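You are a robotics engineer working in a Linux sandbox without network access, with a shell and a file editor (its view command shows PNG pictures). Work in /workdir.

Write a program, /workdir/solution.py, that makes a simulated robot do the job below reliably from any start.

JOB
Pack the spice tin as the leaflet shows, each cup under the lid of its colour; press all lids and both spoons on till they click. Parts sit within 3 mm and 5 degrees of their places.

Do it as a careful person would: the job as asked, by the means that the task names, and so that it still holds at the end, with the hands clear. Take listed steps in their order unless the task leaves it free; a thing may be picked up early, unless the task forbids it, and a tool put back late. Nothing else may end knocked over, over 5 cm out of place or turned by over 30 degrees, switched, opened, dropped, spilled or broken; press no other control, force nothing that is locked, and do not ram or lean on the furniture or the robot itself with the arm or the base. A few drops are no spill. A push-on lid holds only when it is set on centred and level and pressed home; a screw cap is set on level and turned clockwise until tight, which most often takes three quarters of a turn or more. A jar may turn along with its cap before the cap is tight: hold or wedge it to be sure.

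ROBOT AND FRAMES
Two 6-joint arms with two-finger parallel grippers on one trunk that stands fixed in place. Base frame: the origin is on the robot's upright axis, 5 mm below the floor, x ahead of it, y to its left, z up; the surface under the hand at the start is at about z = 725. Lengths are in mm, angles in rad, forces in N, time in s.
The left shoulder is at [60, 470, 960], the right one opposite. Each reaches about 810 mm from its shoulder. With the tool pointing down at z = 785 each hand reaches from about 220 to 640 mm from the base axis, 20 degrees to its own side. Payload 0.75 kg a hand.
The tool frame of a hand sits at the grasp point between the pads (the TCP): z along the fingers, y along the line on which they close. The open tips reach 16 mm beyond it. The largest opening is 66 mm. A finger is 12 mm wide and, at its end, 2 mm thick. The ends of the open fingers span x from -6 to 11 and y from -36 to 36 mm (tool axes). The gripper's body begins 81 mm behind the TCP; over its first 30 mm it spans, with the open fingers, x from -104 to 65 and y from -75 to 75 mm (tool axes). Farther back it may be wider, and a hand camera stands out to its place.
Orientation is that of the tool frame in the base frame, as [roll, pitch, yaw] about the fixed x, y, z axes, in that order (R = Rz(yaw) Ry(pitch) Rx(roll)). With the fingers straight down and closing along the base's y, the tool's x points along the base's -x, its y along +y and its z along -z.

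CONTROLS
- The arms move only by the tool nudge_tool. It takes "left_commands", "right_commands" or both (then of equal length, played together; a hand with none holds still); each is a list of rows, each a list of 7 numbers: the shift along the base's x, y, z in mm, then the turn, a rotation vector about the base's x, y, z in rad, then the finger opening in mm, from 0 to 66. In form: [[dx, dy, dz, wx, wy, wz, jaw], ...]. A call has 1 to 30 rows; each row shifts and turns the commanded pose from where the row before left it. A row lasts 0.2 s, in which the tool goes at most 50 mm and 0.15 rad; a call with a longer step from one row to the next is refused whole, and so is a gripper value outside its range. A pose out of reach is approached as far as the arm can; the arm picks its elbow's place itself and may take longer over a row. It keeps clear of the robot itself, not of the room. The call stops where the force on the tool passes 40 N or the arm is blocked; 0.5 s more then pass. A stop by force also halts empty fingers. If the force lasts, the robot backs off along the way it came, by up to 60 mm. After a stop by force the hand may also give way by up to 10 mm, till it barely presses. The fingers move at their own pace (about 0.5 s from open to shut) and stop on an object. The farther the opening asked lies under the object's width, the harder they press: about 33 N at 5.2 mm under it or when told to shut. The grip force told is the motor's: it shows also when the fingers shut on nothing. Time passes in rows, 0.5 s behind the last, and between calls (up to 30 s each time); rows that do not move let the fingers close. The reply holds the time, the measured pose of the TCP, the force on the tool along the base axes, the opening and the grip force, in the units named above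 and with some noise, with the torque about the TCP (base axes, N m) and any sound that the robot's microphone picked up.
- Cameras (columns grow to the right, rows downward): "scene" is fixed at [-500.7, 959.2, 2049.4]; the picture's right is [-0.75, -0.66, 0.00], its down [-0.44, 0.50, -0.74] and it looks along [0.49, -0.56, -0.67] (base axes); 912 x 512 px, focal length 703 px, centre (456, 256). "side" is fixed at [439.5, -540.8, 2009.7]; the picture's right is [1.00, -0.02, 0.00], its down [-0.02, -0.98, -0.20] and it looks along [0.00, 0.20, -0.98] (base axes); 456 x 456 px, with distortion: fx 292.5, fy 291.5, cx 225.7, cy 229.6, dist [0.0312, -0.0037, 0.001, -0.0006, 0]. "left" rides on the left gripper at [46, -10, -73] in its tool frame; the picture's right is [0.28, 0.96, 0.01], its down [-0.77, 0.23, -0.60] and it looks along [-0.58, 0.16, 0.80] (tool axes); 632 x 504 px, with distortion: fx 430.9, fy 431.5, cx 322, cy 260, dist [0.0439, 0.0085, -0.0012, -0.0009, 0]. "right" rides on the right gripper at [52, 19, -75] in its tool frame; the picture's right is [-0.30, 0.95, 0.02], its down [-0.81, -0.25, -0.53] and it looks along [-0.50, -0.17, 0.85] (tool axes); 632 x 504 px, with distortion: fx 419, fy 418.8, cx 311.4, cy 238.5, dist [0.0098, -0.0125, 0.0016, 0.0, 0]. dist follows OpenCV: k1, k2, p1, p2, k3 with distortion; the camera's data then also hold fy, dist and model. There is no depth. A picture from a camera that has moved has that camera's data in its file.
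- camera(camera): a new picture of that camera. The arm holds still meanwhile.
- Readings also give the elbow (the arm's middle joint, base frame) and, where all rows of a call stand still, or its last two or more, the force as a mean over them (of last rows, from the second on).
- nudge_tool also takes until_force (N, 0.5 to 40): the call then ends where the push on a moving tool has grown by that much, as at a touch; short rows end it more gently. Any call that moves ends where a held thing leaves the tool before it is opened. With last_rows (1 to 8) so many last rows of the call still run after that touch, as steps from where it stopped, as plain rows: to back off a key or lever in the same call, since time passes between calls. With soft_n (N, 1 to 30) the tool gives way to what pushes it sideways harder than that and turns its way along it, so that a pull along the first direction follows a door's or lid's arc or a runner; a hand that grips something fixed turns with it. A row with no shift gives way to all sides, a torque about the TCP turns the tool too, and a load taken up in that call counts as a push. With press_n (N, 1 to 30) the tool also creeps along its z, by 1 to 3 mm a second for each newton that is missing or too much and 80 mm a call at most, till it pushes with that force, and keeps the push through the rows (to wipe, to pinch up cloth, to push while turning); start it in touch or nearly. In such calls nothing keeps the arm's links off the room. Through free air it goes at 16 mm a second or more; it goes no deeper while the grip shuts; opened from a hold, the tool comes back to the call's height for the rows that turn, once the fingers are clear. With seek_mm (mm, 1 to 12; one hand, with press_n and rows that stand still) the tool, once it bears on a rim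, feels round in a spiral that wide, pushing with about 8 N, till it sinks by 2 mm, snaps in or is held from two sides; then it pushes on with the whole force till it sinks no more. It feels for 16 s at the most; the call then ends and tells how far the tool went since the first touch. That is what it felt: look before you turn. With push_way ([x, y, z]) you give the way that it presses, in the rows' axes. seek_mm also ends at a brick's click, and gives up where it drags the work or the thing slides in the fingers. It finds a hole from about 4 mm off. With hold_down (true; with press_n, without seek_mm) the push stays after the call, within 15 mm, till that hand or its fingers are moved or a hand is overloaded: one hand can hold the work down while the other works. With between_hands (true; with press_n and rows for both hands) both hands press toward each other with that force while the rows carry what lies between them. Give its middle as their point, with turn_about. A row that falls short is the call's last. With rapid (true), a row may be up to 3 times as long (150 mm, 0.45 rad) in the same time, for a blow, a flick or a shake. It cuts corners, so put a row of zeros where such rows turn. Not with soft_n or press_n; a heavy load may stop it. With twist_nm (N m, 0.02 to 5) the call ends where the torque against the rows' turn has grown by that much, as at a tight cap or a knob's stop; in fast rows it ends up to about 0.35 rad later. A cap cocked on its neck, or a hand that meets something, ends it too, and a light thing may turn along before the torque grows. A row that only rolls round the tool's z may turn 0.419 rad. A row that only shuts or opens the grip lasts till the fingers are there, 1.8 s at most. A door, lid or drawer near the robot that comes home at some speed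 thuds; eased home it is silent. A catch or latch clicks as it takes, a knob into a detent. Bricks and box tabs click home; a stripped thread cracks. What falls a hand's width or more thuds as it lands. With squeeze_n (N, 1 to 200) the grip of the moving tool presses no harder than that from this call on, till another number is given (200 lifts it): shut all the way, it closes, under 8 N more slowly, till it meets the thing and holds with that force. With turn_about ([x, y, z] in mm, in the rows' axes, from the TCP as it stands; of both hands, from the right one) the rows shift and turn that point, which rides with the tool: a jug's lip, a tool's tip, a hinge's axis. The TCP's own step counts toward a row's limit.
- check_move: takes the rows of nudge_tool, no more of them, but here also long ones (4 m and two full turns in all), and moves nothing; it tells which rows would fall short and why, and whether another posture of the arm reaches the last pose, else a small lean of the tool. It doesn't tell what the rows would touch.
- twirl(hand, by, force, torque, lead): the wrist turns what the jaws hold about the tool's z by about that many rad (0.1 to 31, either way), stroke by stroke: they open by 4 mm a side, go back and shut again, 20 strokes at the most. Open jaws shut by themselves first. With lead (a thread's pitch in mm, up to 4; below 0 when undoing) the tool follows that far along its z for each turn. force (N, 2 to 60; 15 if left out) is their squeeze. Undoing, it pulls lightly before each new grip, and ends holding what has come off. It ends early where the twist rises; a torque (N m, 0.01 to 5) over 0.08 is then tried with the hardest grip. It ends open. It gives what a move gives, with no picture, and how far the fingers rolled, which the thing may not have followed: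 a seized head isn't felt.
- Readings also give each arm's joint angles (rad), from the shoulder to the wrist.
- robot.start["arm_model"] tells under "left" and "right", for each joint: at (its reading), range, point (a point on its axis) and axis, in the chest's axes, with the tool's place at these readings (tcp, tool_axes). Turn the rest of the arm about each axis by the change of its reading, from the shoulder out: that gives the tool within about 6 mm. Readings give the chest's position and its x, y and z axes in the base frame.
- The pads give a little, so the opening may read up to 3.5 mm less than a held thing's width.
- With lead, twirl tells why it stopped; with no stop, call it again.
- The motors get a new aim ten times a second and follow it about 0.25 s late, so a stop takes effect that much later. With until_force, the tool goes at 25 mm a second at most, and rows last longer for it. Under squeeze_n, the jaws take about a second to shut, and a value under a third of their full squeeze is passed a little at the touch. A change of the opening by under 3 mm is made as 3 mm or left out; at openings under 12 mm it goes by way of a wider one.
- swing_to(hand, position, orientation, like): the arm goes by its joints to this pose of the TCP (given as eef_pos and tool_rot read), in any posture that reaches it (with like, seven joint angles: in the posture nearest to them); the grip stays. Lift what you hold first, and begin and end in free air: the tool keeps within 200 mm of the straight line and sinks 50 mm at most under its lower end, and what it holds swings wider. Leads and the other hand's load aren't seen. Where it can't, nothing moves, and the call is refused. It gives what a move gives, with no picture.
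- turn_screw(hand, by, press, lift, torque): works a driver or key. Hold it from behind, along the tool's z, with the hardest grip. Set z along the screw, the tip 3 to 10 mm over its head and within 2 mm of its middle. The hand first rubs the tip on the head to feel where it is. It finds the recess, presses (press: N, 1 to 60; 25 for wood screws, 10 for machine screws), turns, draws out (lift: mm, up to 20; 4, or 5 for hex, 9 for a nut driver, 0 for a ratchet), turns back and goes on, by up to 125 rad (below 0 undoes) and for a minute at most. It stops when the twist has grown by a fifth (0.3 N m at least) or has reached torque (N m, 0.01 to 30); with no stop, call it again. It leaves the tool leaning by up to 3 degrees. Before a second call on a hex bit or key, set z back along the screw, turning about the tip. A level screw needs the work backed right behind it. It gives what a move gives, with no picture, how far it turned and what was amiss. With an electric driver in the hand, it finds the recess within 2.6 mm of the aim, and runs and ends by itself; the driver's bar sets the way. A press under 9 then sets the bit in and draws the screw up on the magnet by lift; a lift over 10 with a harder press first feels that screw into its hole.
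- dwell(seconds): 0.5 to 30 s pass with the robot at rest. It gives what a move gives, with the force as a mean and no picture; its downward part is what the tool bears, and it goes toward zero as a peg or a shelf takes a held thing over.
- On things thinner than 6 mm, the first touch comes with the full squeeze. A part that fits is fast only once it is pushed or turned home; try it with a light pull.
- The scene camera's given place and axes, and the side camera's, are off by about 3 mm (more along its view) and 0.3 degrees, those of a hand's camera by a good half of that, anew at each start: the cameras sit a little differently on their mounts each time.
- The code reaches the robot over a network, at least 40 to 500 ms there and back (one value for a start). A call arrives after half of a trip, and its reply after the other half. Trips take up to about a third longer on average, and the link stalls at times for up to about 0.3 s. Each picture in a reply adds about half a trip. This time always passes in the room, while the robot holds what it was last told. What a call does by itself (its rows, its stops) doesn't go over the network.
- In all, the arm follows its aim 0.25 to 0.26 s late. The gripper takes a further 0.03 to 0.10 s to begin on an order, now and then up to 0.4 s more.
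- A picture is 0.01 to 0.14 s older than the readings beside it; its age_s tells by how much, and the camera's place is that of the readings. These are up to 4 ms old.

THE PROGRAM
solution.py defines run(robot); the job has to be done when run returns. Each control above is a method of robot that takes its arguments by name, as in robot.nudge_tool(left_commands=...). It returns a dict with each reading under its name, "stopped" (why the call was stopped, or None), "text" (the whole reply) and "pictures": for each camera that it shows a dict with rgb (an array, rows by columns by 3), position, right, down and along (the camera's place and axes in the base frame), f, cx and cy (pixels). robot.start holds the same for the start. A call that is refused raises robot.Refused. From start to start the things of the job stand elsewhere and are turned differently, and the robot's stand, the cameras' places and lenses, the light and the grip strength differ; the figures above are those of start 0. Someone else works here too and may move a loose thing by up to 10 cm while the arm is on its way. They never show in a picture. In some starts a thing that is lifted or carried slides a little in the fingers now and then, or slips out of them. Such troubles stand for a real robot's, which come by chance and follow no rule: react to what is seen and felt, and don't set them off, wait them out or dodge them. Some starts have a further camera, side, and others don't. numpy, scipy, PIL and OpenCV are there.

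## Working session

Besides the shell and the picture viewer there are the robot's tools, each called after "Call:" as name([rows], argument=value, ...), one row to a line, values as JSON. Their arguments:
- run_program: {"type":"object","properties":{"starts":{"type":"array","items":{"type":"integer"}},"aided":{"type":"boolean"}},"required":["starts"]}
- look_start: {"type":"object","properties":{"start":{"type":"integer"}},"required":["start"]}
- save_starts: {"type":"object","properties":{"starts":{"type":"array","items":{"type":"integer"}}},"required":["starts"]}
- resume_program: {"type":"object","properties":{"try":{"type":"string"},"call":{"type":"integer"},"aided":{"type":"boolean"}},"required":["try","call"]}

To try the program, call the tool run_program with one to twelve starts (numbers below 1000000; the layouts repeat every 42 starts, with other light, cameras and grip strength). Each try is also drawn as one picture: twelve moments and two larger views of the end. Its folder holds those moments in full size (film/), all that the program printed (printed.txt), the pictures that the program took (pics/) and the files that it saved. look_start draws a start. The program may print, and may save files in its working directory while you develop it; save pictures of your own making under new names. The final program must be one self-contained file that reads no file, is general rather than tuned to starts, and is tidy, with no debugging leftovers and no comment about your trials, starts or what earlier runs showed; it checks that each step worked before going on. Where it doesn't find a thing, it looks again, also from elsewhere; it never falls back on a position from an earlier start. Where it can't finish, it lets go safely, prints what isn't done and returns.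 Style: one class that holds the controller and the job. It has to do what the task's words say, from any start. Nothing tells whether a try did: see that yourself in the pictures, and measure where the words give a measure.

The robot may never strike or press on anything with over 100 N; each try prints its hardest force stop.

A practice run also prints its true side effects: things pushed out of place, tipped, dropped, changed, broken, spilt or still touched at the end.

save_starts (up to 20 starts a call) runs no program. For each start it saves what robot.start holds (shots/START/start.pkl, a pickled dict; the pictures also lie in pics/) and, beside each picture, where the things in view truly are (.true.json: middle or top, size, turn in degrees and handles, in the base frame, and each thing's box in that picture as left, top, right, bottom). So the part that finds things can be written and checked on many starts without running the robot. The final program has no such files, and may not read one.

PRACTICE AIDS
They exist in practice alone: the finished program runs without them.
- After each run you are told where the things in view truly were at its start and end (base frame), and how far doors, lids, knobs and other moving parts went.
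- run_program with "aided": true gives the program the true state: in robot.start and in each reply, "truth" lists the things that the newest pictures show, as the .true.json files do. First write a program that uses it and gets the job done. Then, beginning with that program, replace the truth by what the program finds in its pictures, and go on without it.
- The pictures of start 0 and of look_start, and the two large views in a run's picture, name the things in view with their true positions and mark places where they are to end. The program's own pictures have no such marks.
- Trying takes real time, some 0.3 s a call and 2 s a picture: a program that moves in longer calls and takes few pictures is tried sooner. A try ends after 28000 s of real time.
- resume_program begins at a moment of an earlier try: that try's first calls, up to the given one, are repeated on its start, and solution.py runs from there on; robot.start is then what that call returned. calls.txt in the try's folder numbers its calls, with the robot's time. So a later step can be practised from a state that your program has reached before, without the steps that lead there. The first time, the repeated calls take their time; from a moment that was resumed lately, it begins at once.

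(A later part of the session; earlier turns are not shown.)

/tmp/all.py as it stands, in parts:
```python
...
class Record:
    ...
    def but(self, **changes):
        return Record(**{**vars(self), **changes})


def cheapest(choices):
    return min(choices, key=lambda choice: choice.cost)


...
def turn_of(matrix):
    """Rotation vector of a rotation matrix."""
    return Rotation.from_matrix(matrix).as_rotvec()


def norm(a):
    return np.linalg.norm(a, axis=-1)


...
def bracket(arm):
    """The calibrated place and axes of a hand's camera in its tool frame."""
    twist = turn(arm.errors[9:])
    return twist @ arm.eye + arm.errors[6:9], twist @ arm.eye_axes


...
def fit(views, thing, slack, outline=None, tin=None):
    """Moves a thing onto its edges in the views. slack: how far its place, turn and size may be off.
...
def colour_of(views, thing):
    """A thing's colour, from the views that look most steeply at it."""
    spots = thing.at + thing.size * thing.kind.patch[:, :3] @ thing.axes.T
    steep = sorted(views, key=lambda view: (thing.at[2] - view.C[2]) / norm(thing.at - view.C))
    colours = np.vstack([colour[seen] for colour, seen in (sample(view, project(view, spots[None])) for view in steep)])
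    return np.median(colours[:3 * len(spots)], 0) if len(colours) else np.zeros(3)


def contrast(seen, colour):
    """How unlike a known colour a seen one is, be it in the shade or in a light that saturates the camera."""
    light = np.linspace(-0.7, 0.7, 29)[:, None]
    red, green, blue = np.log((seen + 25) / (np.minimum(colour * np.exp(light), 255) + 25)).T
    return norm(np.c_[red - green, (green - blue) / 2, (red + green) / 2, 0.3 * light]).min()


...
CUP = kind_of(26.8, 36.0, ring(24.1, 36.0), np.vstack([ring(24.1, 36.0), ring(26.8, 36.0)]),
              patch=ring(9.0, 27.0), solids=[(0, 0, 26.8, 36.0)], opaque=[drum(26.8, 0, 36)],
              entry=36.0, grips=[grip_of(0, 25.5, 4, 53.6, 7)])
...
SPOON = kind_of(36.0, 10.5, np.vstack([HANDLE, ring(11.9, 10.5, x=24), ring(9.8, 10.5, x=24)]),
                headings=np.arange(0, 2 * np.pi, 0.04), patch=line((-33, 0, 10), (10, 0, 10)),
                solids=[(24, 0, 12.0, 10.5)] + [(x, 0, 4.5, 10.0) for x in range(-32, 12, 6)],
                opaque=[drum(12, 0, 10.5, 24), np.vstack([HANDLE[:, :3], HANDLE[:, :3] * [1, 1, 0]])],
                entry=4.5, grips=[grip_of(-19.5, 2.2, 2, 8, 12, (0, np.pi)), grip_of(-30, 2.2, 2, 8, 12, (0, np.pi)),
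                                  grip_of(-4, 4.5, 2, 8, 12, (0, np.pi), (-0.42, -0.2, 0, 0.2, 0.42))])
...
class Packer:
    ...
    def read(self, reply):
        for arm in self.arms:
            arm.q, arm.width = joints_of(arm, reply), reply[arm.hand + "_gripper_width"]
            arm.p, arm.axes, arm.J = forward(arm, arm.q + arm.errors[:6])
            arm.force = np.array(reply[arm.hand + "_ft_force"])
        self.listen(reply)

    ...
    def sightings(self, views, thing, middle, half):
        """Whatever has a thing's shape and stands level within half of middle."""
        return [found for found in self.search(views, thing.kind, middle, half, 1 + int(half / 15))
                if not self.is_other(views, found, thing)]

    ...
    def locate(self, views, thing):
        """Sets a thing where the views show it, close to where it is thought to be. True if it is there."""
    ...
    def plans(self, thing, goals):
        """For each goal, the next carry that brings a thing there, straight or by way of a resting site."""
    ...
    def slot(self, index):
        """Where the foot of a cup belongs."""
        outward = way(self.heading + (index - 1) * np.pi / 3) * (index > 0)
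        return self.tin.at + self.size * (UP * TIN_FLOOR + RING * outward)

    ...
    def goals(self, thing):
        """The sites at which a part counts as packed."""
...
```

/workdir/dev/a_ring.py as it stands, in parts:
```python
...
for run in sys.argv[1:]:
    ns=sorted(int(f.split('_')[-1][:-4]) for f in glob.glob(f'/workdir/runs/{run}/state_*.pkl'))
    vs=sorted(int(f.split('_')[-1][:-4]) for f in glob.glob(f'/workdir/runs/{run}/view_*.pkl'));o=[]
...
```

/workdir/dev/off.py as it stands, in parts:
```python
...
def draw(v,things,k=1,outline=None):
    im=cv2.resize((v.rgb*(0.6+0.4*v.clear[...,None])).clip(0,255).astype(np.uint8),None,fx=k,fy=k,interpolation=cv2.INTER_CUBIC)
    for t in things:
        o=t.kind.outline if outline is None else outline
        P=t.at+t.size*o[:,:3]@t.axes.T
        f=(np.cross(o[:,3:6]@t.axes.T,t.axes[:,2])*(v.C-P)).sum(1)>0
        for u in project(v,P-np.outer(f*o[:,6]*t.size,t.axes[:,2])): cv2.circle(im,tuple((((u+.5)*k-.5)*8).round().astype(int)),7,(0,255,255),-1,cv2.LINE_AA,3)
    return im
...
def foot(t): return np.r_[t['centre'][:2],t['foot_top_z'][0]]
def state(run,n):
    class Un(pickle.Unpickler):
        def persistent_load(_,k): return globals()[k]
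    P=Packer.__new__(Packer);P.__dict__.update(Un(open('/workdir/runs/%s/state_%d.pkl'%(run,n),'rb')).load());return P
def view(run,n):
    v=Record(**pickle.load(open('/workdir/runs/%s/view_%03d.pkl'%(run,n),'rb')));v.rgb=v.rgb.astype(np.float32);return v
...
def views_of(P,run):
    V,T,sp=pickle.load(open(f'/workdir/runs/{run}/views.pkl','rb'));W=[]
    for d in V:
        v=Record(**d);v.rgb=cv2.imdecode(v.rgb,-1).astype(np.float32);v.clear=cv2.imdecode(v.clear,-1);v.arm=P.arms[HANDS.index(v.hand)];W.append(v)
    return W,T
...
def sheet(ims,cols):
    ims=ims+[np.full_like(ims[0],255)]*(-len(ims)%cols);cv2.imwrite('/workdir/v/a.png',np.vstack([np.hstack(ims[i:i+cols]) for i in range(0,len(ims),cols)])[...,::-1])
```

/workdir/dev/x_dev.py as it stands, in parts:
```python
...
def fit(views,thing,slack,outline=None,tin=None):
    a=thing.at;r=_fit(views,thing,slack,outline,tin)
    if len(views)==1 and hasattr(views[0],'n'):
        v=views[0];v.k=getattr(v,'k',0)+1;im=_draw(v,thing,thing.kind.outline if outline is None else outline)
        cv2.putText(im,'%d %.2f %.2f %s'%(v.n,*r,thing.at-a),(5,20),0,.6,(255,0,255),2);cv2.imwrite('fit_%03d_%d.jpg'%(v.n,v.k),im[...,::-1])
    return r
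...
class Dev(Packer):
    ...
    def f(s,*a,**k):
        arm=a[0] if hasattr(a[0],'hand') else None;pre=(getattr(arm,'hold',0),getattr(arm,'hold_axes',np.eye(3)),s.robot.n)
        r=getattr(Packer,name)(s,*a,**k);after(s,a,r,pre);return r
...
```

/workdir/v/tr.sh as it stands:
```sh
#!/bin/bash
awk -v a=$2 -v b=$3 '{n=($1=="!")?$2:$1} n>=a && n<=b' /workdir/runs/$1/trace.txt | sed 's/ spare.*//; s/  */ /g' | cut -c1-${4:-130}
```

View /workdir/v/a.png

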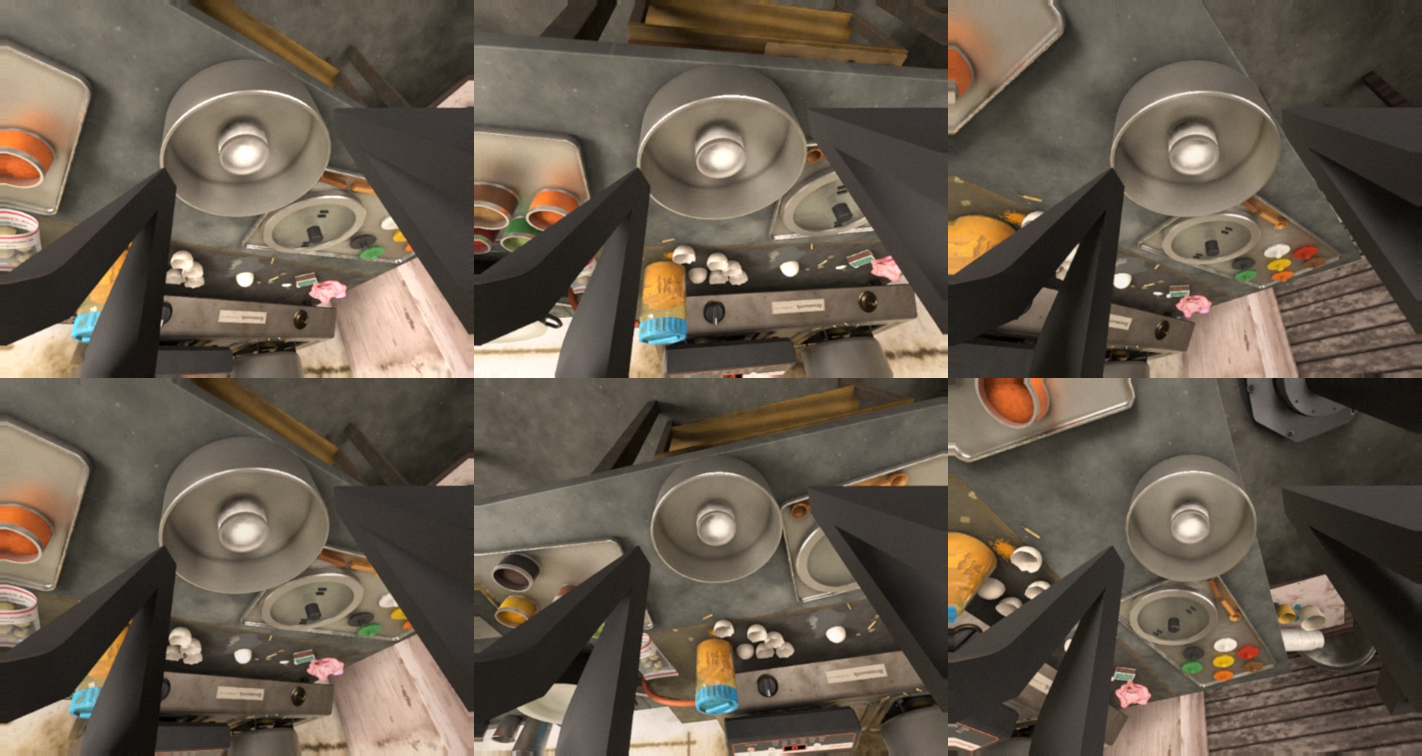

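```bash
cd /workdir; grep -E "HOLD white" runs/054_start109/trace.txt | sed 's/  */ /g' | head -24; cat > /tmp/c.py <<'E'
exec(open('/workdir/dev/off.py').read())
run='054_start109'
fs=sorted(glob.glob(f'/workdir/runs/{run}/fit_*_2.jpg'));fs=[f for f in fs if 85<int(f.split('_')[-2])<175];print([f.split('_')[-2] for f in fs])
fs=[fs[i] for i in (0,1,2,8,9,-2)]
sheet([cv2.resize(cv2.imread(f)[...,::-1],None,fx=.75,fy=.75) for f in fs],3)
E
python /tmp/c.py
```

```text
 91 HOLD white cup w 53.7 [0. 0. 0.] [0. 0. 0.]
 93 HOLD white cup w 53.7 [0. 0. 0.] [0. 0. 0.]
 95 HOLD white cup w 53.7 [0. 0. 0.] [0. 0. 0.]
 97 HOLD white cup w 53.7 [0. 0. 0.] [0. 0. 0.]
 99 HOLD white cup w 53.7 [0. 0. 0.] [0. 0. 0.]
 101 HOLD white cup w 53.7 [0. 0. 0.] [0. 0. 0.]
 104 HOLD white cup w 53.7 [0. 0. 0.] [0. 0. 0.]
 129 HOLD white cup w 53.9 [0. 0. 0.] [0. 0. 0.]
 131 HOLD white cup w 53.9 [0. 0. 0.] [0. 0. 0.]
 133 HOLD white cup w 53.9 [0. 0. 0.] [0. 0. 0.]
 135 HOLD white cup w 53.9 [0. 0. 0.] [0. 0. 0.]
 137 HOLD white cup w 53.9 [0. 0. 0.] [0. 0. 0.]
 139 HOLD white cup w 53.9 [0. 0. 0.] [0. 0. 0.]
 142 HOLD white cup w 53.7 [-3.1 1.1 -1.3] [ 5.4 34.1 -0.5]
 167 HOLD white cup w 55.1 [ 0.1 0. -0.1] [-7.6 12.1 0.6]
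 169 HOLD white cup w 55.1 [-0.1 -0. 0.1] [ 1.3 -1.3 -0.1]
 177 HOLD white cup w 55.1 [ 0.1 0. -0.1] [-1.6 0.3 0.1]
 431 HOLD white lid w 12.2 [0. 0.5 1.2] [ -8. -26.3 2.6]
 449 HOLD white lid w 12.1 [ 0.1 -0.1 0.7] [ 0.7 -6.1 -0.1]
 451 HOLD white lid w 12.1 [ 0. 0. -0.] [-1. 0.2 0.1]
['169']Traceback (most recent call last):
  File "/tmp/c.py", line 4, in <module>
    fs=[fs[i] for i in (0,1,2,8,9,-2)]
        ~~^^^
IndexError: list index out of range
```

View /workdir/v/a.png

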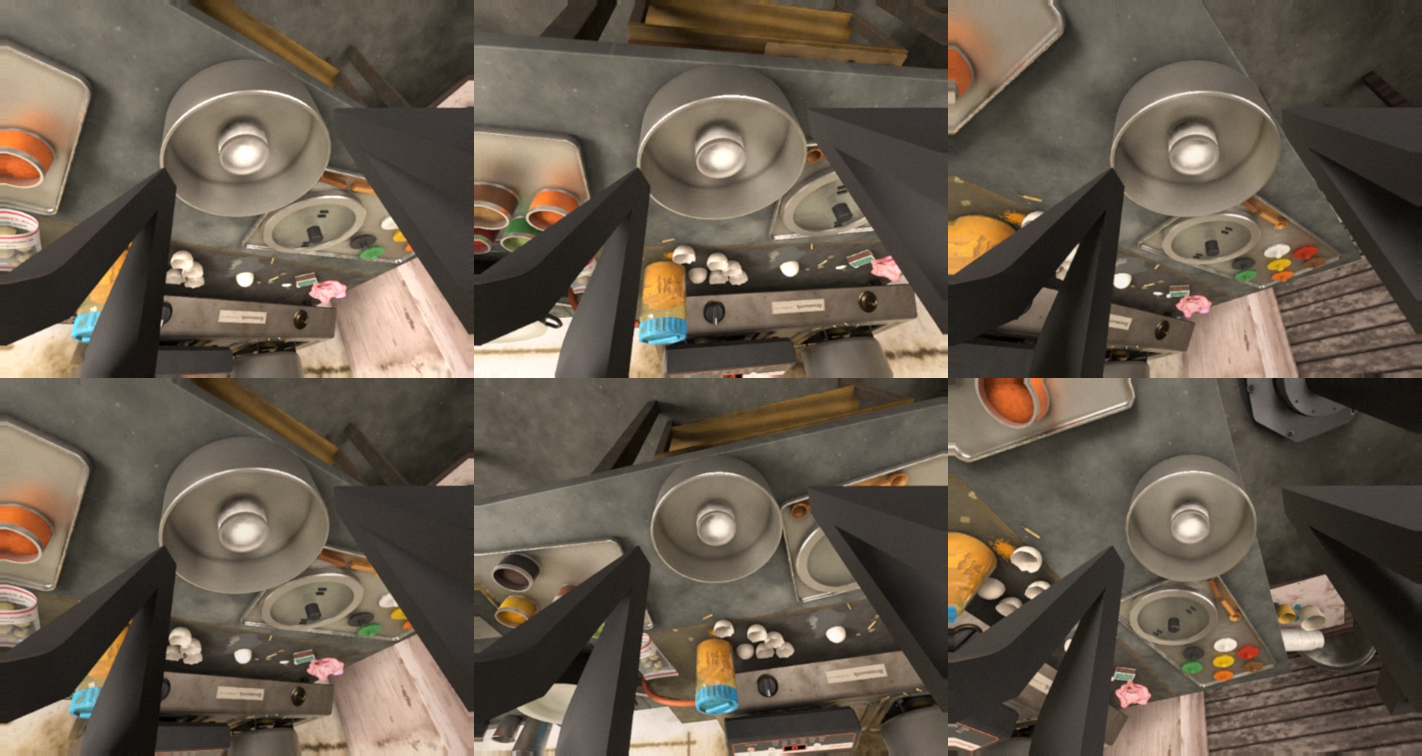

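```bash
cd /workdir; bash v/tr.sh 054_start109 80 94 130; bash v/tr.sh 054_start109 156 168 130; cat > /tmp/c.py <<'E'
exec(open('/workdir/dev/off.py').read())
run='054_start109';P=state(run,66);c=P.cups[0];print(c.at,P.size,P.table,[t.at[2] for t in P.cups])
V,T=views_of(P,run)
for t,n in zip(P.cups,'salt turmeric mustard chilli cardamom masala cumin'.split()): print(n,t.at-foot(T[n+' cup']),t.support,t.score)
vs=sorted(int(f.split('_')[-1][:-4]) for f in glob.glob(f'/workdir/runs/{run}/view_*.pkl'));print(vs[:30])
ims=[draw(view(run,n),[c]) for n in (83,91,93,116,159,167)]
sheet([cv2.resize(i,None,fx=.75,fy=.75) for i in ims],3)
E
python /tmp/c.py
```

```text
 80 TRANSFER white cup
81 256.3 r goal [ 506.2 -373. 833.3] miss [-1.5 1.2 -1.5] [-3.1 -0.8 3.6] F [5. 1.4 6. ] w 66.0
84 260.4 r goal [ 511.6 -368.8 785.6] miss [-3.1 0.7 -1.2] [ 2.1 10.6 -1.6] F [-8.7 -1.7 4.7] w 66.0
85 262.2 r goal [ 511.8 -368.8 780.6] miss [ 0. -1.3 -0.9] [ 1.8 -1.5 1.5] F [-14.5 -1.4 4.6] w 66.0
86 263.8 r goal [ 511.8 -368.8 776.6] miss [ 0.9 -1.2 0.1] [-4.2 -3.5 0.2] F [-13.1 -2.9 4.2] w 66.0
87 265.8 r goal [ 511.7 -368.8 767.1] miss [1.4 0.6 1. ] [ 1.8 -5.7 -0.9] F [ 0.7 -0.4 4.5] w 66.0
88 267.5 r goal [ 511.6 -368.8 764.1] miss [0.8 0.2 0.1] [-1. 3.6 1.3] F [-0.2 0.7 4.3] w 66.0
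 88 GUIDE [0.7 0.2 0.1] to [0] calls 4
90 272.6 r goal [ 513.2 -368.3 843.7] miss [-2.1 -1.7 -1.3] [-5.7 4.7 -3.8] F [ 2.6 0.1 -8.2] w 53.7
 91 HOLD white cup w 53.7 [0. 0. 0.] [0. 0. 0.]
92 275.8 r goal [ 489. -185.1 843.7] miss [-1.5 -2. -1.1] [0.9 5.4 1.7] F [-15.9 -12.2 -0.8] w 53.7
 93 HOLD white cup w 53.7 [0. 0. 0.] [0. 0. 0.]
 93 TROUBLE put the white cup sits askew in the fingers
94 278.2 r goal [ 487.5 -187.1 843.7] miss [-0.3 0.9 -0.9] [-0.6 -0.8 -2.1] F [ 0.2 -1.2 -9.7] w 53.7
 156 DONE white cup r3/12 >
 156 TRANSFER white cup
157 396.4 r goal [ 506.9 -372.2 833. ] miss [ 0.7 -1.2 2.6] [ 0.2 -3.1 3.6] F [ 3.8 -0.6 6.3] w 63.8
160 400.5 r goal [ 523.3 -368.2 784.7] miss [-2.2 -0.8 -0.9] [0.5 2.9 4.2] F [-5.2 -1.7 5. ] w 63.8
161 402.3 r goal [ 523.4 -368.2 779.7] miss [ 1.8 -0.1 -0.2] [ 0.2 -0.9 -0.1] F [-9.3 -2.5 4.1] w 63.8
162 404.1 r goal [ 523.4 -368.2 775.7] miss [2.8 0.1 1.4] [ 1.2 -6.8 -0.3] F [ 5.1 -0.4 6. ] w 63.8
163 406.1 r goal [ 523.3 -368.2 766.3] miss [0.7 0.2 0.5] [-0.3 -0.7 2.1] F [4.7 0.4 5.1] w 63.8
 164 GUIDE [0.8 0.3 0. ] to [0] calls 4
166 412.5 r goal [ 524.2 -367.9 843.1] miss [-2.6 -0.9 -2.3] [-4.9 8.9 -9.2] F [-1.4 -1.5 -9.5] w 55.1
 167 HOLD white cup w 55.1 [ 0.1 0. -0.1] [-7.6 12.1 0.6]
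168 416.0 r goal [ 478.8 -165.4 843.1] miss [-2. -0.9 -1.9] [-0.3 -1. 2.8] F [-16.4 -12.1 -0.8] w 55.1
[ 520.58 -369.16  720.18] 1.0546466317357501 715.5333680260823 [np.float64(720.1823471829542), np.float64(719.3065027811916), np.float64(719.6588693803155), np.float64(718.9120255299792), np.float64(719.4810602161771), np.float64(719.7076454009296), np.float64(718.2945197800501)]
salt [-6.42 -2.16 -1.82] 0.7517241379310344 0.6310197114944458
turmeric [-6.53 -1.29 -2.69] 0.8397626112759644 0.7125601768493652
mustard [-6.26 -1.89 -2.34] 0.7537728355837967 0.7521030306816101
chilli [-7.06 -1.32 -3.09] 0.7902648532569793 0.7085890173912048
cardamom [-7.14 -1.31 -2.52] 0.8242857142857143 0.702461302280426
masala [-6.33 -1.72 -2.29] 0.7921031426269137 0.7474130988121033
cumin [-6.53 -1.66 -3.71] 0.827252419955324 0.6810359358787537
[69, 78, 80, 83, 91, 93, 95, 97, 99, 101, 104, 112, 114, 116, 118, 121, 129, 131, 133, 135, 137, 139, 142, 150, 152, 154, 156, 159, 167, 169]
```

View /workdir/v/a.png

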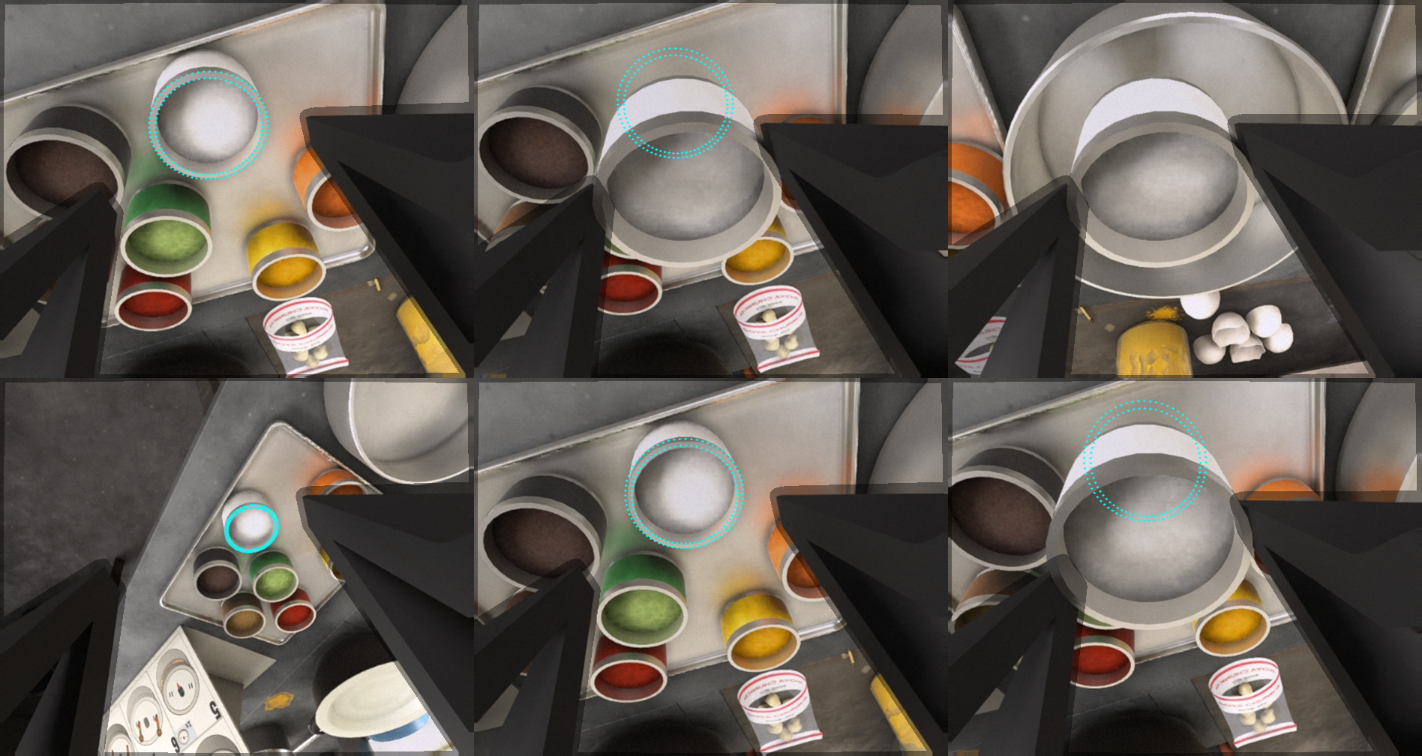

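```bash
cd /workdir; cat > dev/a_white.py <<'E'
exec(open('/workdir/dev/off.py').read())
import re,os
runs=sorted(r for r in os.listdir('/workdir/runs') if re.match(sys.argv[1],r));R={}
def add(k,v): R.setdefault(k,[]).append(v)
for run in runs:
    ns=sorted(int(f.split('_')[-1][:-4]) for f in glob.glob(f'/workdir/runs/{run}/state_*.pkl'))
    vs=sorted(int(f.split('_')[-1][:-4]) for f in glob.glob(f'/workdir/runs/{run}/view_*.pkl'))
    done={int(l.split()[0]):' '.join(l.split()[2:4]) for l in open(f'/workdir/runs/{run}/trace.txt') if ' DONE ' in l}
    for n in ns:
        P=state(run,n);t=[t for t in P.parts if t.name==done.get(n)]
        if t and t[0].kind is CUP and t[0].packed and n in vs:
            t=t[0];v=view(run,n);S=[1.5,1.5,0,0,0,.02,0]
            add('pos '+t.name,(fit([v],t.but(),S,tin=P.tin)[0],run,n));add('col '+t.name,(-contrast(colour_of([v],t),t.colour),run,n))
            add('tin',(fit([v],P.tin.but(),S,tin=P.tin)[0],run,n))
            i=P.cups.index(t)+1
            if i<7:
                u=P.cups[i].but(at=P.slot(i));add('neg',(-fit([v],u,S,tin=P.tin)[0],run,n));add('negcol',(contrast(colour_of([v],u),u.colour),run,n))
        nxt=[t for t in P.parts if not t.packed]
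        k=[k for k in vs if k>n]
        if nxt and k and nxt[0].kind is not SPOON:
            t=nxt[0]
            for m in k[:9 if n==66 else 1]:
                v=view(run,m)
                if norm(v.p-t.at)<t.kind.radius+110 and v.width>60:
                    a=t.at;u=t.but();s=fit([v],u,[1.5,1.5,1,0,0,.02,0],tin=P.tin)[0];f=P.sightings([v],t,t.at,12)
                    if s>.5: add('prior '+t.name,(s,run,m))
                    if not f or norm((f[0].at-u.at)[:2])>1.2: print(run,m,t.name,'prior %.2f'%s,u.at-a,[('%.2f %.2f'%(g.support,g.score),g.at-a) for g in f])
                    break
for k in sorted(R):
    r=sorted(R[k]);print(k,len(r),'med %.2f'%r[len(r)//2][0],*['%.2f(%s:%d)'%(a,b.split('start')[1],c) for a,b,c in r[:4]])
E
timeout 570 python dev/a_white.py '05[1-4]_'
```

```text
051_start44 391 yellow lid prior 0.15 [ 0.13 -0.16 -0.04] []
051_start51 123 yellow cup prior 0.14 [0.52 2.12 1.51] []
051_start54 110 white cup prior 0.30 [ 1.89 -0.65  0.38] []
051_start55 109 yellow cup prior 0.19 [-0.01  1.36  0.45] []
051_start59 550 brown lid prior 0.06 [ 1.86 -1.94  0.15] []
052_start31 160 black cup prior 0.10 [-2.03 -0.25 -0.77] []
052_start38 223 green cup prior 0.11 [ 1.08 -0.48  0.53] []
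052_start39 146 black cup prior 0.05 [ 1.29 -1.13  0.15] []
052_start52 233 red cup prior 0.02 [-1.23  1.77  0.06] []
053_start56 456 red lid prior 0.22 [1.27 0.22 0.7 ] []
053_start61 94 white cup prior 0.20 [-2.68 -0.09 -1.65] []
053_start67 128 yellow cup prior 0.14 [-1.98  1.52 -0.68] []
053_start70 94 white cup prior 0.13 [-0.33 -5.29 -0.74] []
054_start108 575 green lid prior 0.01 [ 1.83 -0.44  0.33] []
054_start109 83 white cup prior 0.91 [ 0.3  -0.09 -1.22] [('0.34 0.60', array([-10.38,   0.02,  -0.28]))]
054_start109 121 white cup prior 0.93 [ 0.43 -0.06 -0.79] [('0.36 0.61', array([-9.63, -0.23, -0.02]))]
054_start87 97 white cup prior 0.96 [-0.46  0.23  1.03] [('0.33 0.57', array([-8.5 , -1.5 , -0.25]))]
054_start87 171 black cup prior 0.06 [-1.29 -1.99 -0.64] []
col black cup 47 med -0.09 -1.04(51:198) -0.98(43:196) -0.93(44:176) -0.90(64:152)
col brown cup 47 med -0.07 -1.63(48:319) -1.50(43:314) -1.44(51:352) -1.42(64:296)
col green cup 47 med -0.06 -1.61(54:286) -1.60(50:240) -1.55(48:257) -1.54(59:267)
col orange cup 47 med -0.07 -1.69(48:290) -1.62(54:319) -1.57(50:278) -1.56(51:319)
col red cup 47 med -0.10 -1.57(54:257) -1.50(48:213) -1.48(51:238) -1.45(50:206)
col white cup 47 med -0.04 -2.05(48:123) -2.04(43:123) -2.03(64:94) -2.03(59:118)
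col yellow cup 47 med -0.13 -1.92(48:152) -1.91(43:162) -1.90(44:147) -1.88(64:123)
neg 282 med -0.23 -0.41(84:127) -0.36(68:185) -0.36(44:205) -0.36(53:95)
negcol 282 med 0.60 0.07(39:278) 0.08(112:270) 0.08(108:298) 0.11(61:284)
pos black cup 47 med 0.96 0.82(36:158) 0.84(44:176) 0.84(68:156) 0.85(48:180)
pos brown cup 47 med 0.99 0.79(111:306) 0.84(44:297) 0.85(69:286) 0.89(56:291)
pos green cup 47 med 0.92 0.80(38:256) 0.81(108:265) 0.82(70:260) 0.83(157:237)
pos orange cup 47 med 0.97 0.87(66:271) 0.89(92:283) 0.90(53:300) 0.92(49:265)
pos red cup 47 med 0.98 0.86(111:210) 0.87(52:290) 0.90(64:181) 0.91(58:230)
pos white cup 47 med 0.82 0.66(44:104) 0.67(38:109) 0.69(36:95) 0.70(37:112)
pos yellow cup 47 med 0.92 0.73(66:151) 0.74(48:152) 0.79(73:152) 0.80(45:152)
prior black cup 53 med 0.92 0.75(87:160) 0.78(45:155) 0.79(55:150) 0.80(42:136)
prior black lid 73 med 0.82 0.60(54:484) 0.61(31:390) 0.64(58:405) 0.65(54:430)
prior brown cup 48 med 0.92 0.73(50:281) 0.77(49:268) 0.80(44:271) 0.80(87:312)
prior brown lid 61 med 0.86 0.73(115:677) 0.75(98:621) 0.76(66:585) 0.77(56:623)
prior glass lid 56 med 0.90 0.72(98:726) 0.82(52:690) 0.82(31:948) 0.83(115:764)
prior green cup 50 med 0.94 0.73(51:261) 0.73(98:193) 0.74(51:241) 0.76(67:234)
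prior green lid 66 med 0.87 0.72(32:438) 0.73(112:505) 0.75(67:596) 0.76(70:532)
prior orange cup 49 med 0.93 0.71(51:290) 0.71(84:226) 0.73(73:295) 0.74(48:260)
prior orange lid 63 med 0.88 0.74(109:703) 0.77(60:556) 0.78(51:556) 0.78(64:582)
prior red cup 49 med 0.94 0.82(51:201) 0.83(84:159) 0.85(44:179) 0.85(57:179)
prior red lid 75 med 0.86 0.71(53:448) 0.74(92:475) 0.75(60:442) 0.76(45:403)
prior white cup 54 med 0.91 0.79(46:85) 0.80(111:83) 0.81(32:83) 0.83(52:85)
prior white lid 70 med 0.82 0.51(31:366) 0.57(31:327) 0.63(31:318) 0.68(50:313)
prior yellow cup 53 med 0.93 0.71(62:112) 0.76(44:107) 0.82(50:112) 0.85(37:116)
prior yellow lid 71 med 0.88 0.74(31:358) 0.76(67:396) 0.78(50:348) 0.79(92:351)
tin 329 med 0.80 0.58(73:292) 0.60(110:100) 0.60(73:233) 0.62(73:181)
```

```bash
cd /workdir; bash v/tr.sh 054_start109 867 878 130; echo; bash v/tr.sh 054_start109 898 918 130; echo;  bash v/tr.sh 054_start109 968 986 130; echo; bash v/tr.sh 054_start109 997 1030 130 | grep -v HOLD
```

```text
 867 SEE [ 539.1 -155.2 716.2] head 330.9 ti wh ye bl re gr or br [1.4 0.5 0.4 0.9 1. 1.3 0.7]
868 1752.7 r goal [ 330.2 -339.6 1085. ] miss [ 4.5 -1.8 2.6] [ 1.1 -7.7 7.7] F [12.4 7.6 5.8] w 66.0
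869 1756.1 l goal [474.4 94.3 885.6] miss [ 2.3 -1.3 2.6] [-4.6 -3.7 3.4] F [ 3.1 -3.8 6.1] w 66.0
872 1761.6 l goal [508.4 72.8 783.3] miss [-0.7 0.4 0.5] [-2.4 -1.8 2. ] F [-7.2 6.3 5. ] w 37.1
874 1764.9 l goal [508.5 72.7 774.3] miss [ 1. -1.2 0.9] [-1.9 -2.2 1.2] F [-19.4 17.9 3.4] w 37.1
875 1766.9 l goal [508.5 72.7 759.6] miss [ 2.1 -2.5 3.8] [-6.5 -6.4 -1.6] F [ 4.3 -3.9 4.7] w 37.1
876 1768.9 l goal [508.4 72.8 756.6] miss [ 1.9 -3. 4.5] [-5. -3.1 -2.5] F [ 10.8 -11.2 -1.1] w 37.1
 876 GUIDE [ 2. -3.1 4.6] to [0] calls 4
877 1771.3 l goal [510.3 69.9 801.1] miss [-1.3 0.7 -3.9] [-0.4 2.9 -2.8] F [ 5.1 -5.4 -8.7] w 37.1
 877 DONE glass lid l12/24 >
 877 TROUBLE _transfer the fingers did not get down to the glass lid
 877 TRANSFER glass lid
878 1787.4 l goal [ 330.2 339.4 1085. ] miss [ 3.4 -2. -0.3] [ 3.4 -2.8 0.8] F [12.2 -7.3 5.2] w 37.1

 898 SEE [ 539.1 -155.1 715.9] head 330.9 ti ti wh ye bl re gr or br [1.2 0.5 0. 0.9 0.9 1.3 0.7]
899 1842.8 r goal [ 330.2 -339.6 1085. ] miss [ 2.6 -1.3 0.9] [ 1.5 -5.1 2. ] F [12.3 6.8 6.6] w 66.0
900 1846.2 l goal [474.9 94.3 885.3] miss [ 0.8 -1.6 1. ] [-3.6 1.5 8.5] F [-1.7 2.3 4.9] w 66.0
903 1852.0 l goal [508.4 72.8 783.4] miss [-0.8 0. -1.8] [1.3 1.8 2.3] F [-6. 6.7 4.6] w 37.1
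 907 GUIDE [ 0.4 -0.7 0.6] to [0] calls 4
909 1863.4 l goal [508.8 72.3 837.6] miss [-2.1 1.8 -9.7] [12.9 17.1 -0.7] F [ -1.1 0.4 -12.3] w 24.3
910 1865.1 l goal [490.8 69.2 837.6] miss [ 0.2 -1.2 -1.1] [-1.6 -2.2 2.2] F [ 22.1 -21.3 -6.2] w 24.3
 911 HOLD glass lid w 24.3 [ 0.5 0.3 -0.4] [2. 2.2 0.4]
912 1867.3 l goal [491. 68.5 829.3] miss [ 0.6 -0.6 3.9] [-2.3 -4.1 0.3] F [ 2.2 -0.7 2.9] w 24.3
913 1869.7 l goal [490.8 68.6 769.7] miss [ 0.8 -0.5 0.6] [ 0.1 -0.7 2. ] F [ 2.7 -3.4 3.3] w 24.3
 913 GUIDE [ 0.8 -0.5 12.6] to [12.] calls 1
 915 GUIDE [ 0.7 -0.5 0.7] to [-1] calls 2
917 1877.5 l goal [491.1 68.6 796.6] miss [-0.6 1.8 1.3] [ 1. -3.1 -1.3] F [ 6.1 -5.2 -8.9] w 39.3
 917 DONE glass lid l13/24 >
 917 TRANSFER glass lid
918 1885.8 l goal [ 330.2 339.4 1085. ] miss [ 1.7 -0.2 -0.1] [-0.9 -3. -0.3] F [14.2 -7. 6.2] w 39.3

968 1978.2 r goal [ 539.6 -156.5 849. ] miss [ 0. -1.4 2.5] [-4.6 -4.6 -1.7] F [-2.6 -0.3 -9.2] w 39.3
 968 DONE glass lid r8/66 [ 0. 0. 50.]
 968 TRANSFER second spoon
969 1987.8 r goal [ 330.2 -339.6 1085. ] miss [2.5 0.9 0.8] [ 3.8 -5.5 0.9] F [12.2 6.6 6.9] w 39.3
970 1992.0 l goal [404.3 58. 829.4] miss [ 2.2 -1.8 2.8] [-1.1 -2.2 -0.2] F [ 4.1 -1.1 5.3] w 66.0
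973 1997.1 l goal [402.9 9.9 758.5] miss [-0.3 1.3 0.1] [ 6.8 2. -1.2] F [-14.6 18.2 5.2] w 17.2
974 1998.8 l goal [402.9 9.8 753.5] miss [-0.4 1.6 -0.3] [ 0.7 0.1 -2.1] F [-15.3 18.9 4.7] w 17.2
975 2000.6 l goal [402.9 9.8 749.5] miss [ 0.1 -0.7 -0.2] [-3. -3.1 -1. ] F [-12.3 13.9 5.3] w 17.2
977 2004.2 l goal [402.9 9.9 742.2] miss [ 0.6 -2.4 1.3] [-5.6 -2.6 -1.4] F [ 0.7 -1.6 5.3] w 17.2
 977 GUIDE [ 0.7 -2.5 1.3] to [0] calls 4
979 2008.7 l goal [404. 7.6 851.1] miss [-1. 2.4 -4.4] [10.4 8.5 -2.7] F [-2.1 1. -8.4] w 7.1
980 2013.4 l goal [437.7 4.3 851.1] miss [ 0.2 -0.5 2.5] [-6.3 -0.3 -1.6] F [-13.5 20.5 -0.2] w 7.1
 981 HOLD second spoon w 7.1 [-2.9 0.2 -7.5] [ -3.1 100.7 -9.9]
982 2015.9 l goal [435.1 1.8 835.1] miss [ 0.6 -1.1 2.1] [-6.6 -0. 0.8] F [ 2.9 -3.3 5.6] w 7.1
983 2018.7 l goal [435.1 1.9 746.9] miss [ 1.4 -3.2 4.8] [-10. -6.5 -0.7] F [ 3.1 -4.4 4.4] w 7.1
 983 GUIDE [ 1.5 -3.3 16.8] to [12.] calls 1
984 2020.7 l goal [435. 2. 738.9] miss [ 1.2 -1.7 4.5] [-4.9 -1.7 -1. ] F [ 2.8 -4.9 7.7] w 7.1
 984 GUIDE [ 1.2 -1.8 8.5] to [-1] calls 1
 984 TROUBLE put something is in the way of the second spoon
985 2023.7 l goal [436.2 0.3 843. ] miss [-1.7 1.8 -6. ] [ 6.2 11.1 -1.5] F [-0.6 0.9 -8.8] w 7.1
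986 2025.3 l goal [436.7 2.2 843.5] miss [-1.4 1. 1.1] [1.7 0.3 0.3] F [-8.7 10. 1.6] w 7.1

997 2047.8 l goal [436.5 -0.7 840.1] miss [ 0.3 0.6 -1.9] [5.1 4.5 0.2] F [-1.1 1.9 -8.8] w 7.1
998 2052.8 l goal [402. 7.1 840.5] miss [-1. 0.9 1.2] [ 1.2 -3.8 1.2] F [-18. 20.6 -1. ] w 7.1
1000 2055.9 l goal [401.1 9.9 831.7] miss [-0. 0.1 -1.3] [ 4. -4.3 -3.5] F [ 17.1 -19.5 -4.9] w 7.1
1001 2058.7 l goal [401.1 9.8 744. ] miss [ 1.6 1.2 -0.3] [3.6 1.1 8. ] F [-11.5 13.2 5.9] w 7.1
 1001 GUIDE [ 1.6 1.3 11.7] to [12.] calls 1
 1002 GUIDE [ 2.4 0.5 10.6] to [-1] calls 1
 1002 TROUBLE put something is in the way of the second spoon
1003 2063.5 l goal [403.5 10.3 839.7] miss [-0. 0.8 -3. ] [ 3.2 3.2 -1.2] F [-0.9 -0.6 -9.6] w 7.1
1004 2065.5 l goal [432.3 107.8 840.3] miss [-0.3 2.3 -1.2] [ 3.3 -0.9 -1.5] F [ 11.7 -10.4 -6. ] w 7.1
1006 2068.8 l goal [431.9 109.2 833.9] miss [ 1.1 -0.8 0.2] [ 2.3 1.2 -0.8] F [ 16.6 -12. -6.4] w 7.1
1007 2071.6 l goal [431.9 109.2 745.7] miss [1.2 2.6 1.4] [ 4.1 -7.3 -1.3] F [-4.8 3.7 6.2] w 7.1
 1007 GUIDE [ 1.3 2.7 13.4] to [12.] calls 1
 1008 GUIDE [0.8 2.1 8.1] to [-1] calls 1
 1008 TROUBLE put something is in the way of the second spoon
1009 2076.6 l goal [432.6 111.3 841.9] miss [-2.4 1.8 -3. ] [ 6.2 6.8 -6.1] F [-1.4 0.5 -9.9] w 7.1
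1010 2078.4 l goal [417.9 165.5 842.3] miss [ 1.6 -0.2 -1.5] [-0.9 -7.7 -0.2] F [ 14.6 -12.3 -5.8] w 7.1
1012 2082.1 l goal [416. 171.8 832.7] miss [ 1. 0.7 -0.5] [ 2.7 -3.4 1.7] F [15.7 -9.3 -7. ] w 7.1
1013 2084.9 l goal [416. 171.7 744.5] miss [0.9 1.2 1.6] [-0.7 -9. -6.8] F [-3.8 3.7 6.7] w 7.1
 1013 GUIDE [ 1. 1.2 13.6] to [12.] calls 1
 1014 GUIDE [1.1 0. 9. ] to [-1] calls 1
 1014 TROUBLE put something is in the way of the second spoon
1015 2089.9 l goal [416.9 171.8 840.6] miss [-1.1 0.9 -4.1] [ 4.5 8.1 -3.7] F [ -2.2 0.2 -10.8] w 7.1
1016 2091.9 l goal [402.3 182.8 841.9] miss [-0.1 1.1 1.1] [ 1.3 -9.5 -1.4] F [-13.4 9.7 1.1] w 7.1
1018 2095.9 l goal [400.8 187.5 832.3] miss [ 1.3 -0.8 -1. ] [ 8.2 -4. -2.7] F [14.2 -9. -6.4] w 7.1
1019 2098.7 l goal [400.7 187.4 744.2] miss [-3. 2.7 0.3] [ 2. 6.4 -6.8] F [-9. 4.2 7.4] w 7.1
 1019 GUIDE [-3.1 2.8 12.3] to [12.] calls 1
1020 2100.7 l goal [400.9 187.4 736.2] miss [ 1.3 -0.5 5.3] [-7.1 -5.3 3.5] F [-16.1 9.8 18.6] w 7.1
 1020 GUIDE [ 1.4 -0.6 9.4] to [-1] calls 1
 1020 TROUBLE put something is in the way of the second spoon
 1022 GUIDE [ 2.1 -2.5 13. ] to [0] calls 2
1024 2107.8 l goal [404.4 182.7 780.2] miss [ 1. -0.7 -1.4] [-0.3 -4.6 -4.6] F [ 12. -7.5 -11.8] w 20.2
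1025 2112.4 l goal [ 330.2 339.4 1085. ] miss [ 1.8 -1. -1.2] [ 4.2 -1.7 -1.5] F [13.7 -7.8 4.7] w 20.2
1026 2115.8 r goal [ 437.9 -185.5 890.5] miss [ 0.6 0.9 -0.9] [2.8 0.2 7. ] F [1.8 2.6 6.7] w 66.0
1028 2119.5 r goal [ 491.5 -249. 890.5] miss [-2.3 -1.5 -1.3] [-5.1 8.1 0.5] F [-14.8 -6.9 -0.6] w 66.0
 1029 SEE [ 540.4 -153.6 714.8] head 330.8 ti gl [1.1 0.3 0.2 0.8 1. 0.9 0.5]
1030 2123.7 r goal [ 330.2 -339.6 1085. ] miss [-2.1 -1.2 1.7] [ 2.6 -7.6 0.7] F [12. 6.2 6.5] w 66.0
```

```bash
cd /workdir; cat > /tmp/c.py <<'E'
exec(open('/workdir/dev/off.py').read())
run='054_start109';P=state(run,968);t=P.spoons[0];print(t.name,t.at)
c=cheapest(P.plans(t,P.goals(t)));arm=c.arm;print(c.grip.x,c.take)
v0=view(run,972);P.locate([v0],t);print(t.at)
p=np.array([402.9,9.9,742.2])+[.6,-2.4,1.3];hold=c.take.T@(t.at-p)*[1,0,1];ha=c.take.T@t.axes
v=view(run,981);ims=[draw(v0,[t]),draw(v,[t.but(at=v.p+v.axes@hold,axes=v.axes@ha)])]
eye,lens=bracket(arm)
trials=[t.but(at=hold-s*v.axes[2],axes=ha) for s in (0,0,4,8)]
for d,u in enumerate(trials):
    slack=[2.6,0.8,3,0.02,0.08,0.015,0] if d else [1.3,0.7,1.5,0.015,0.04,0.012,0]
    print(fit([v.but(C=eye,R=lens)],u,slack),u.at-hold,turn_of(u.axes@ha.T)*1e3);ims.append(draw(v.but(C=eye,R=lens),[u]))
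sheet([cv2.resize(i,None,fx=.8,fy=.8) for i in ims],3)
E
python /tmp/c.py
```

```text
second spoon [399.47   5.75 720.69]
-4 [[-0.33  0.93 -0.13]
 [ 0.93  0.3  -0.23]
 [-0.18 -0.2  -0.96]]
[399.64   4.84 719.99]
(np.float64(0.2727272727272727), 0.15827338129496402) [-0.28  1.08 -1.38] [ 8.3  30.15  7.55]
(np.float64(1.0), 0.12949640287769784) [-1.64  0.24 -8.3 ] [-1.71 90.77 -8.17]
(np.float64(0.6521739130434783), 0.16546762589928057) [0.13 3.08 1.26] [ 18.43 -18.72  11.17]
(np.float64(1.0), 0.17266187050359713) [0.91 4.2  5.03] [ 19.83 -18.17   7.76]
```

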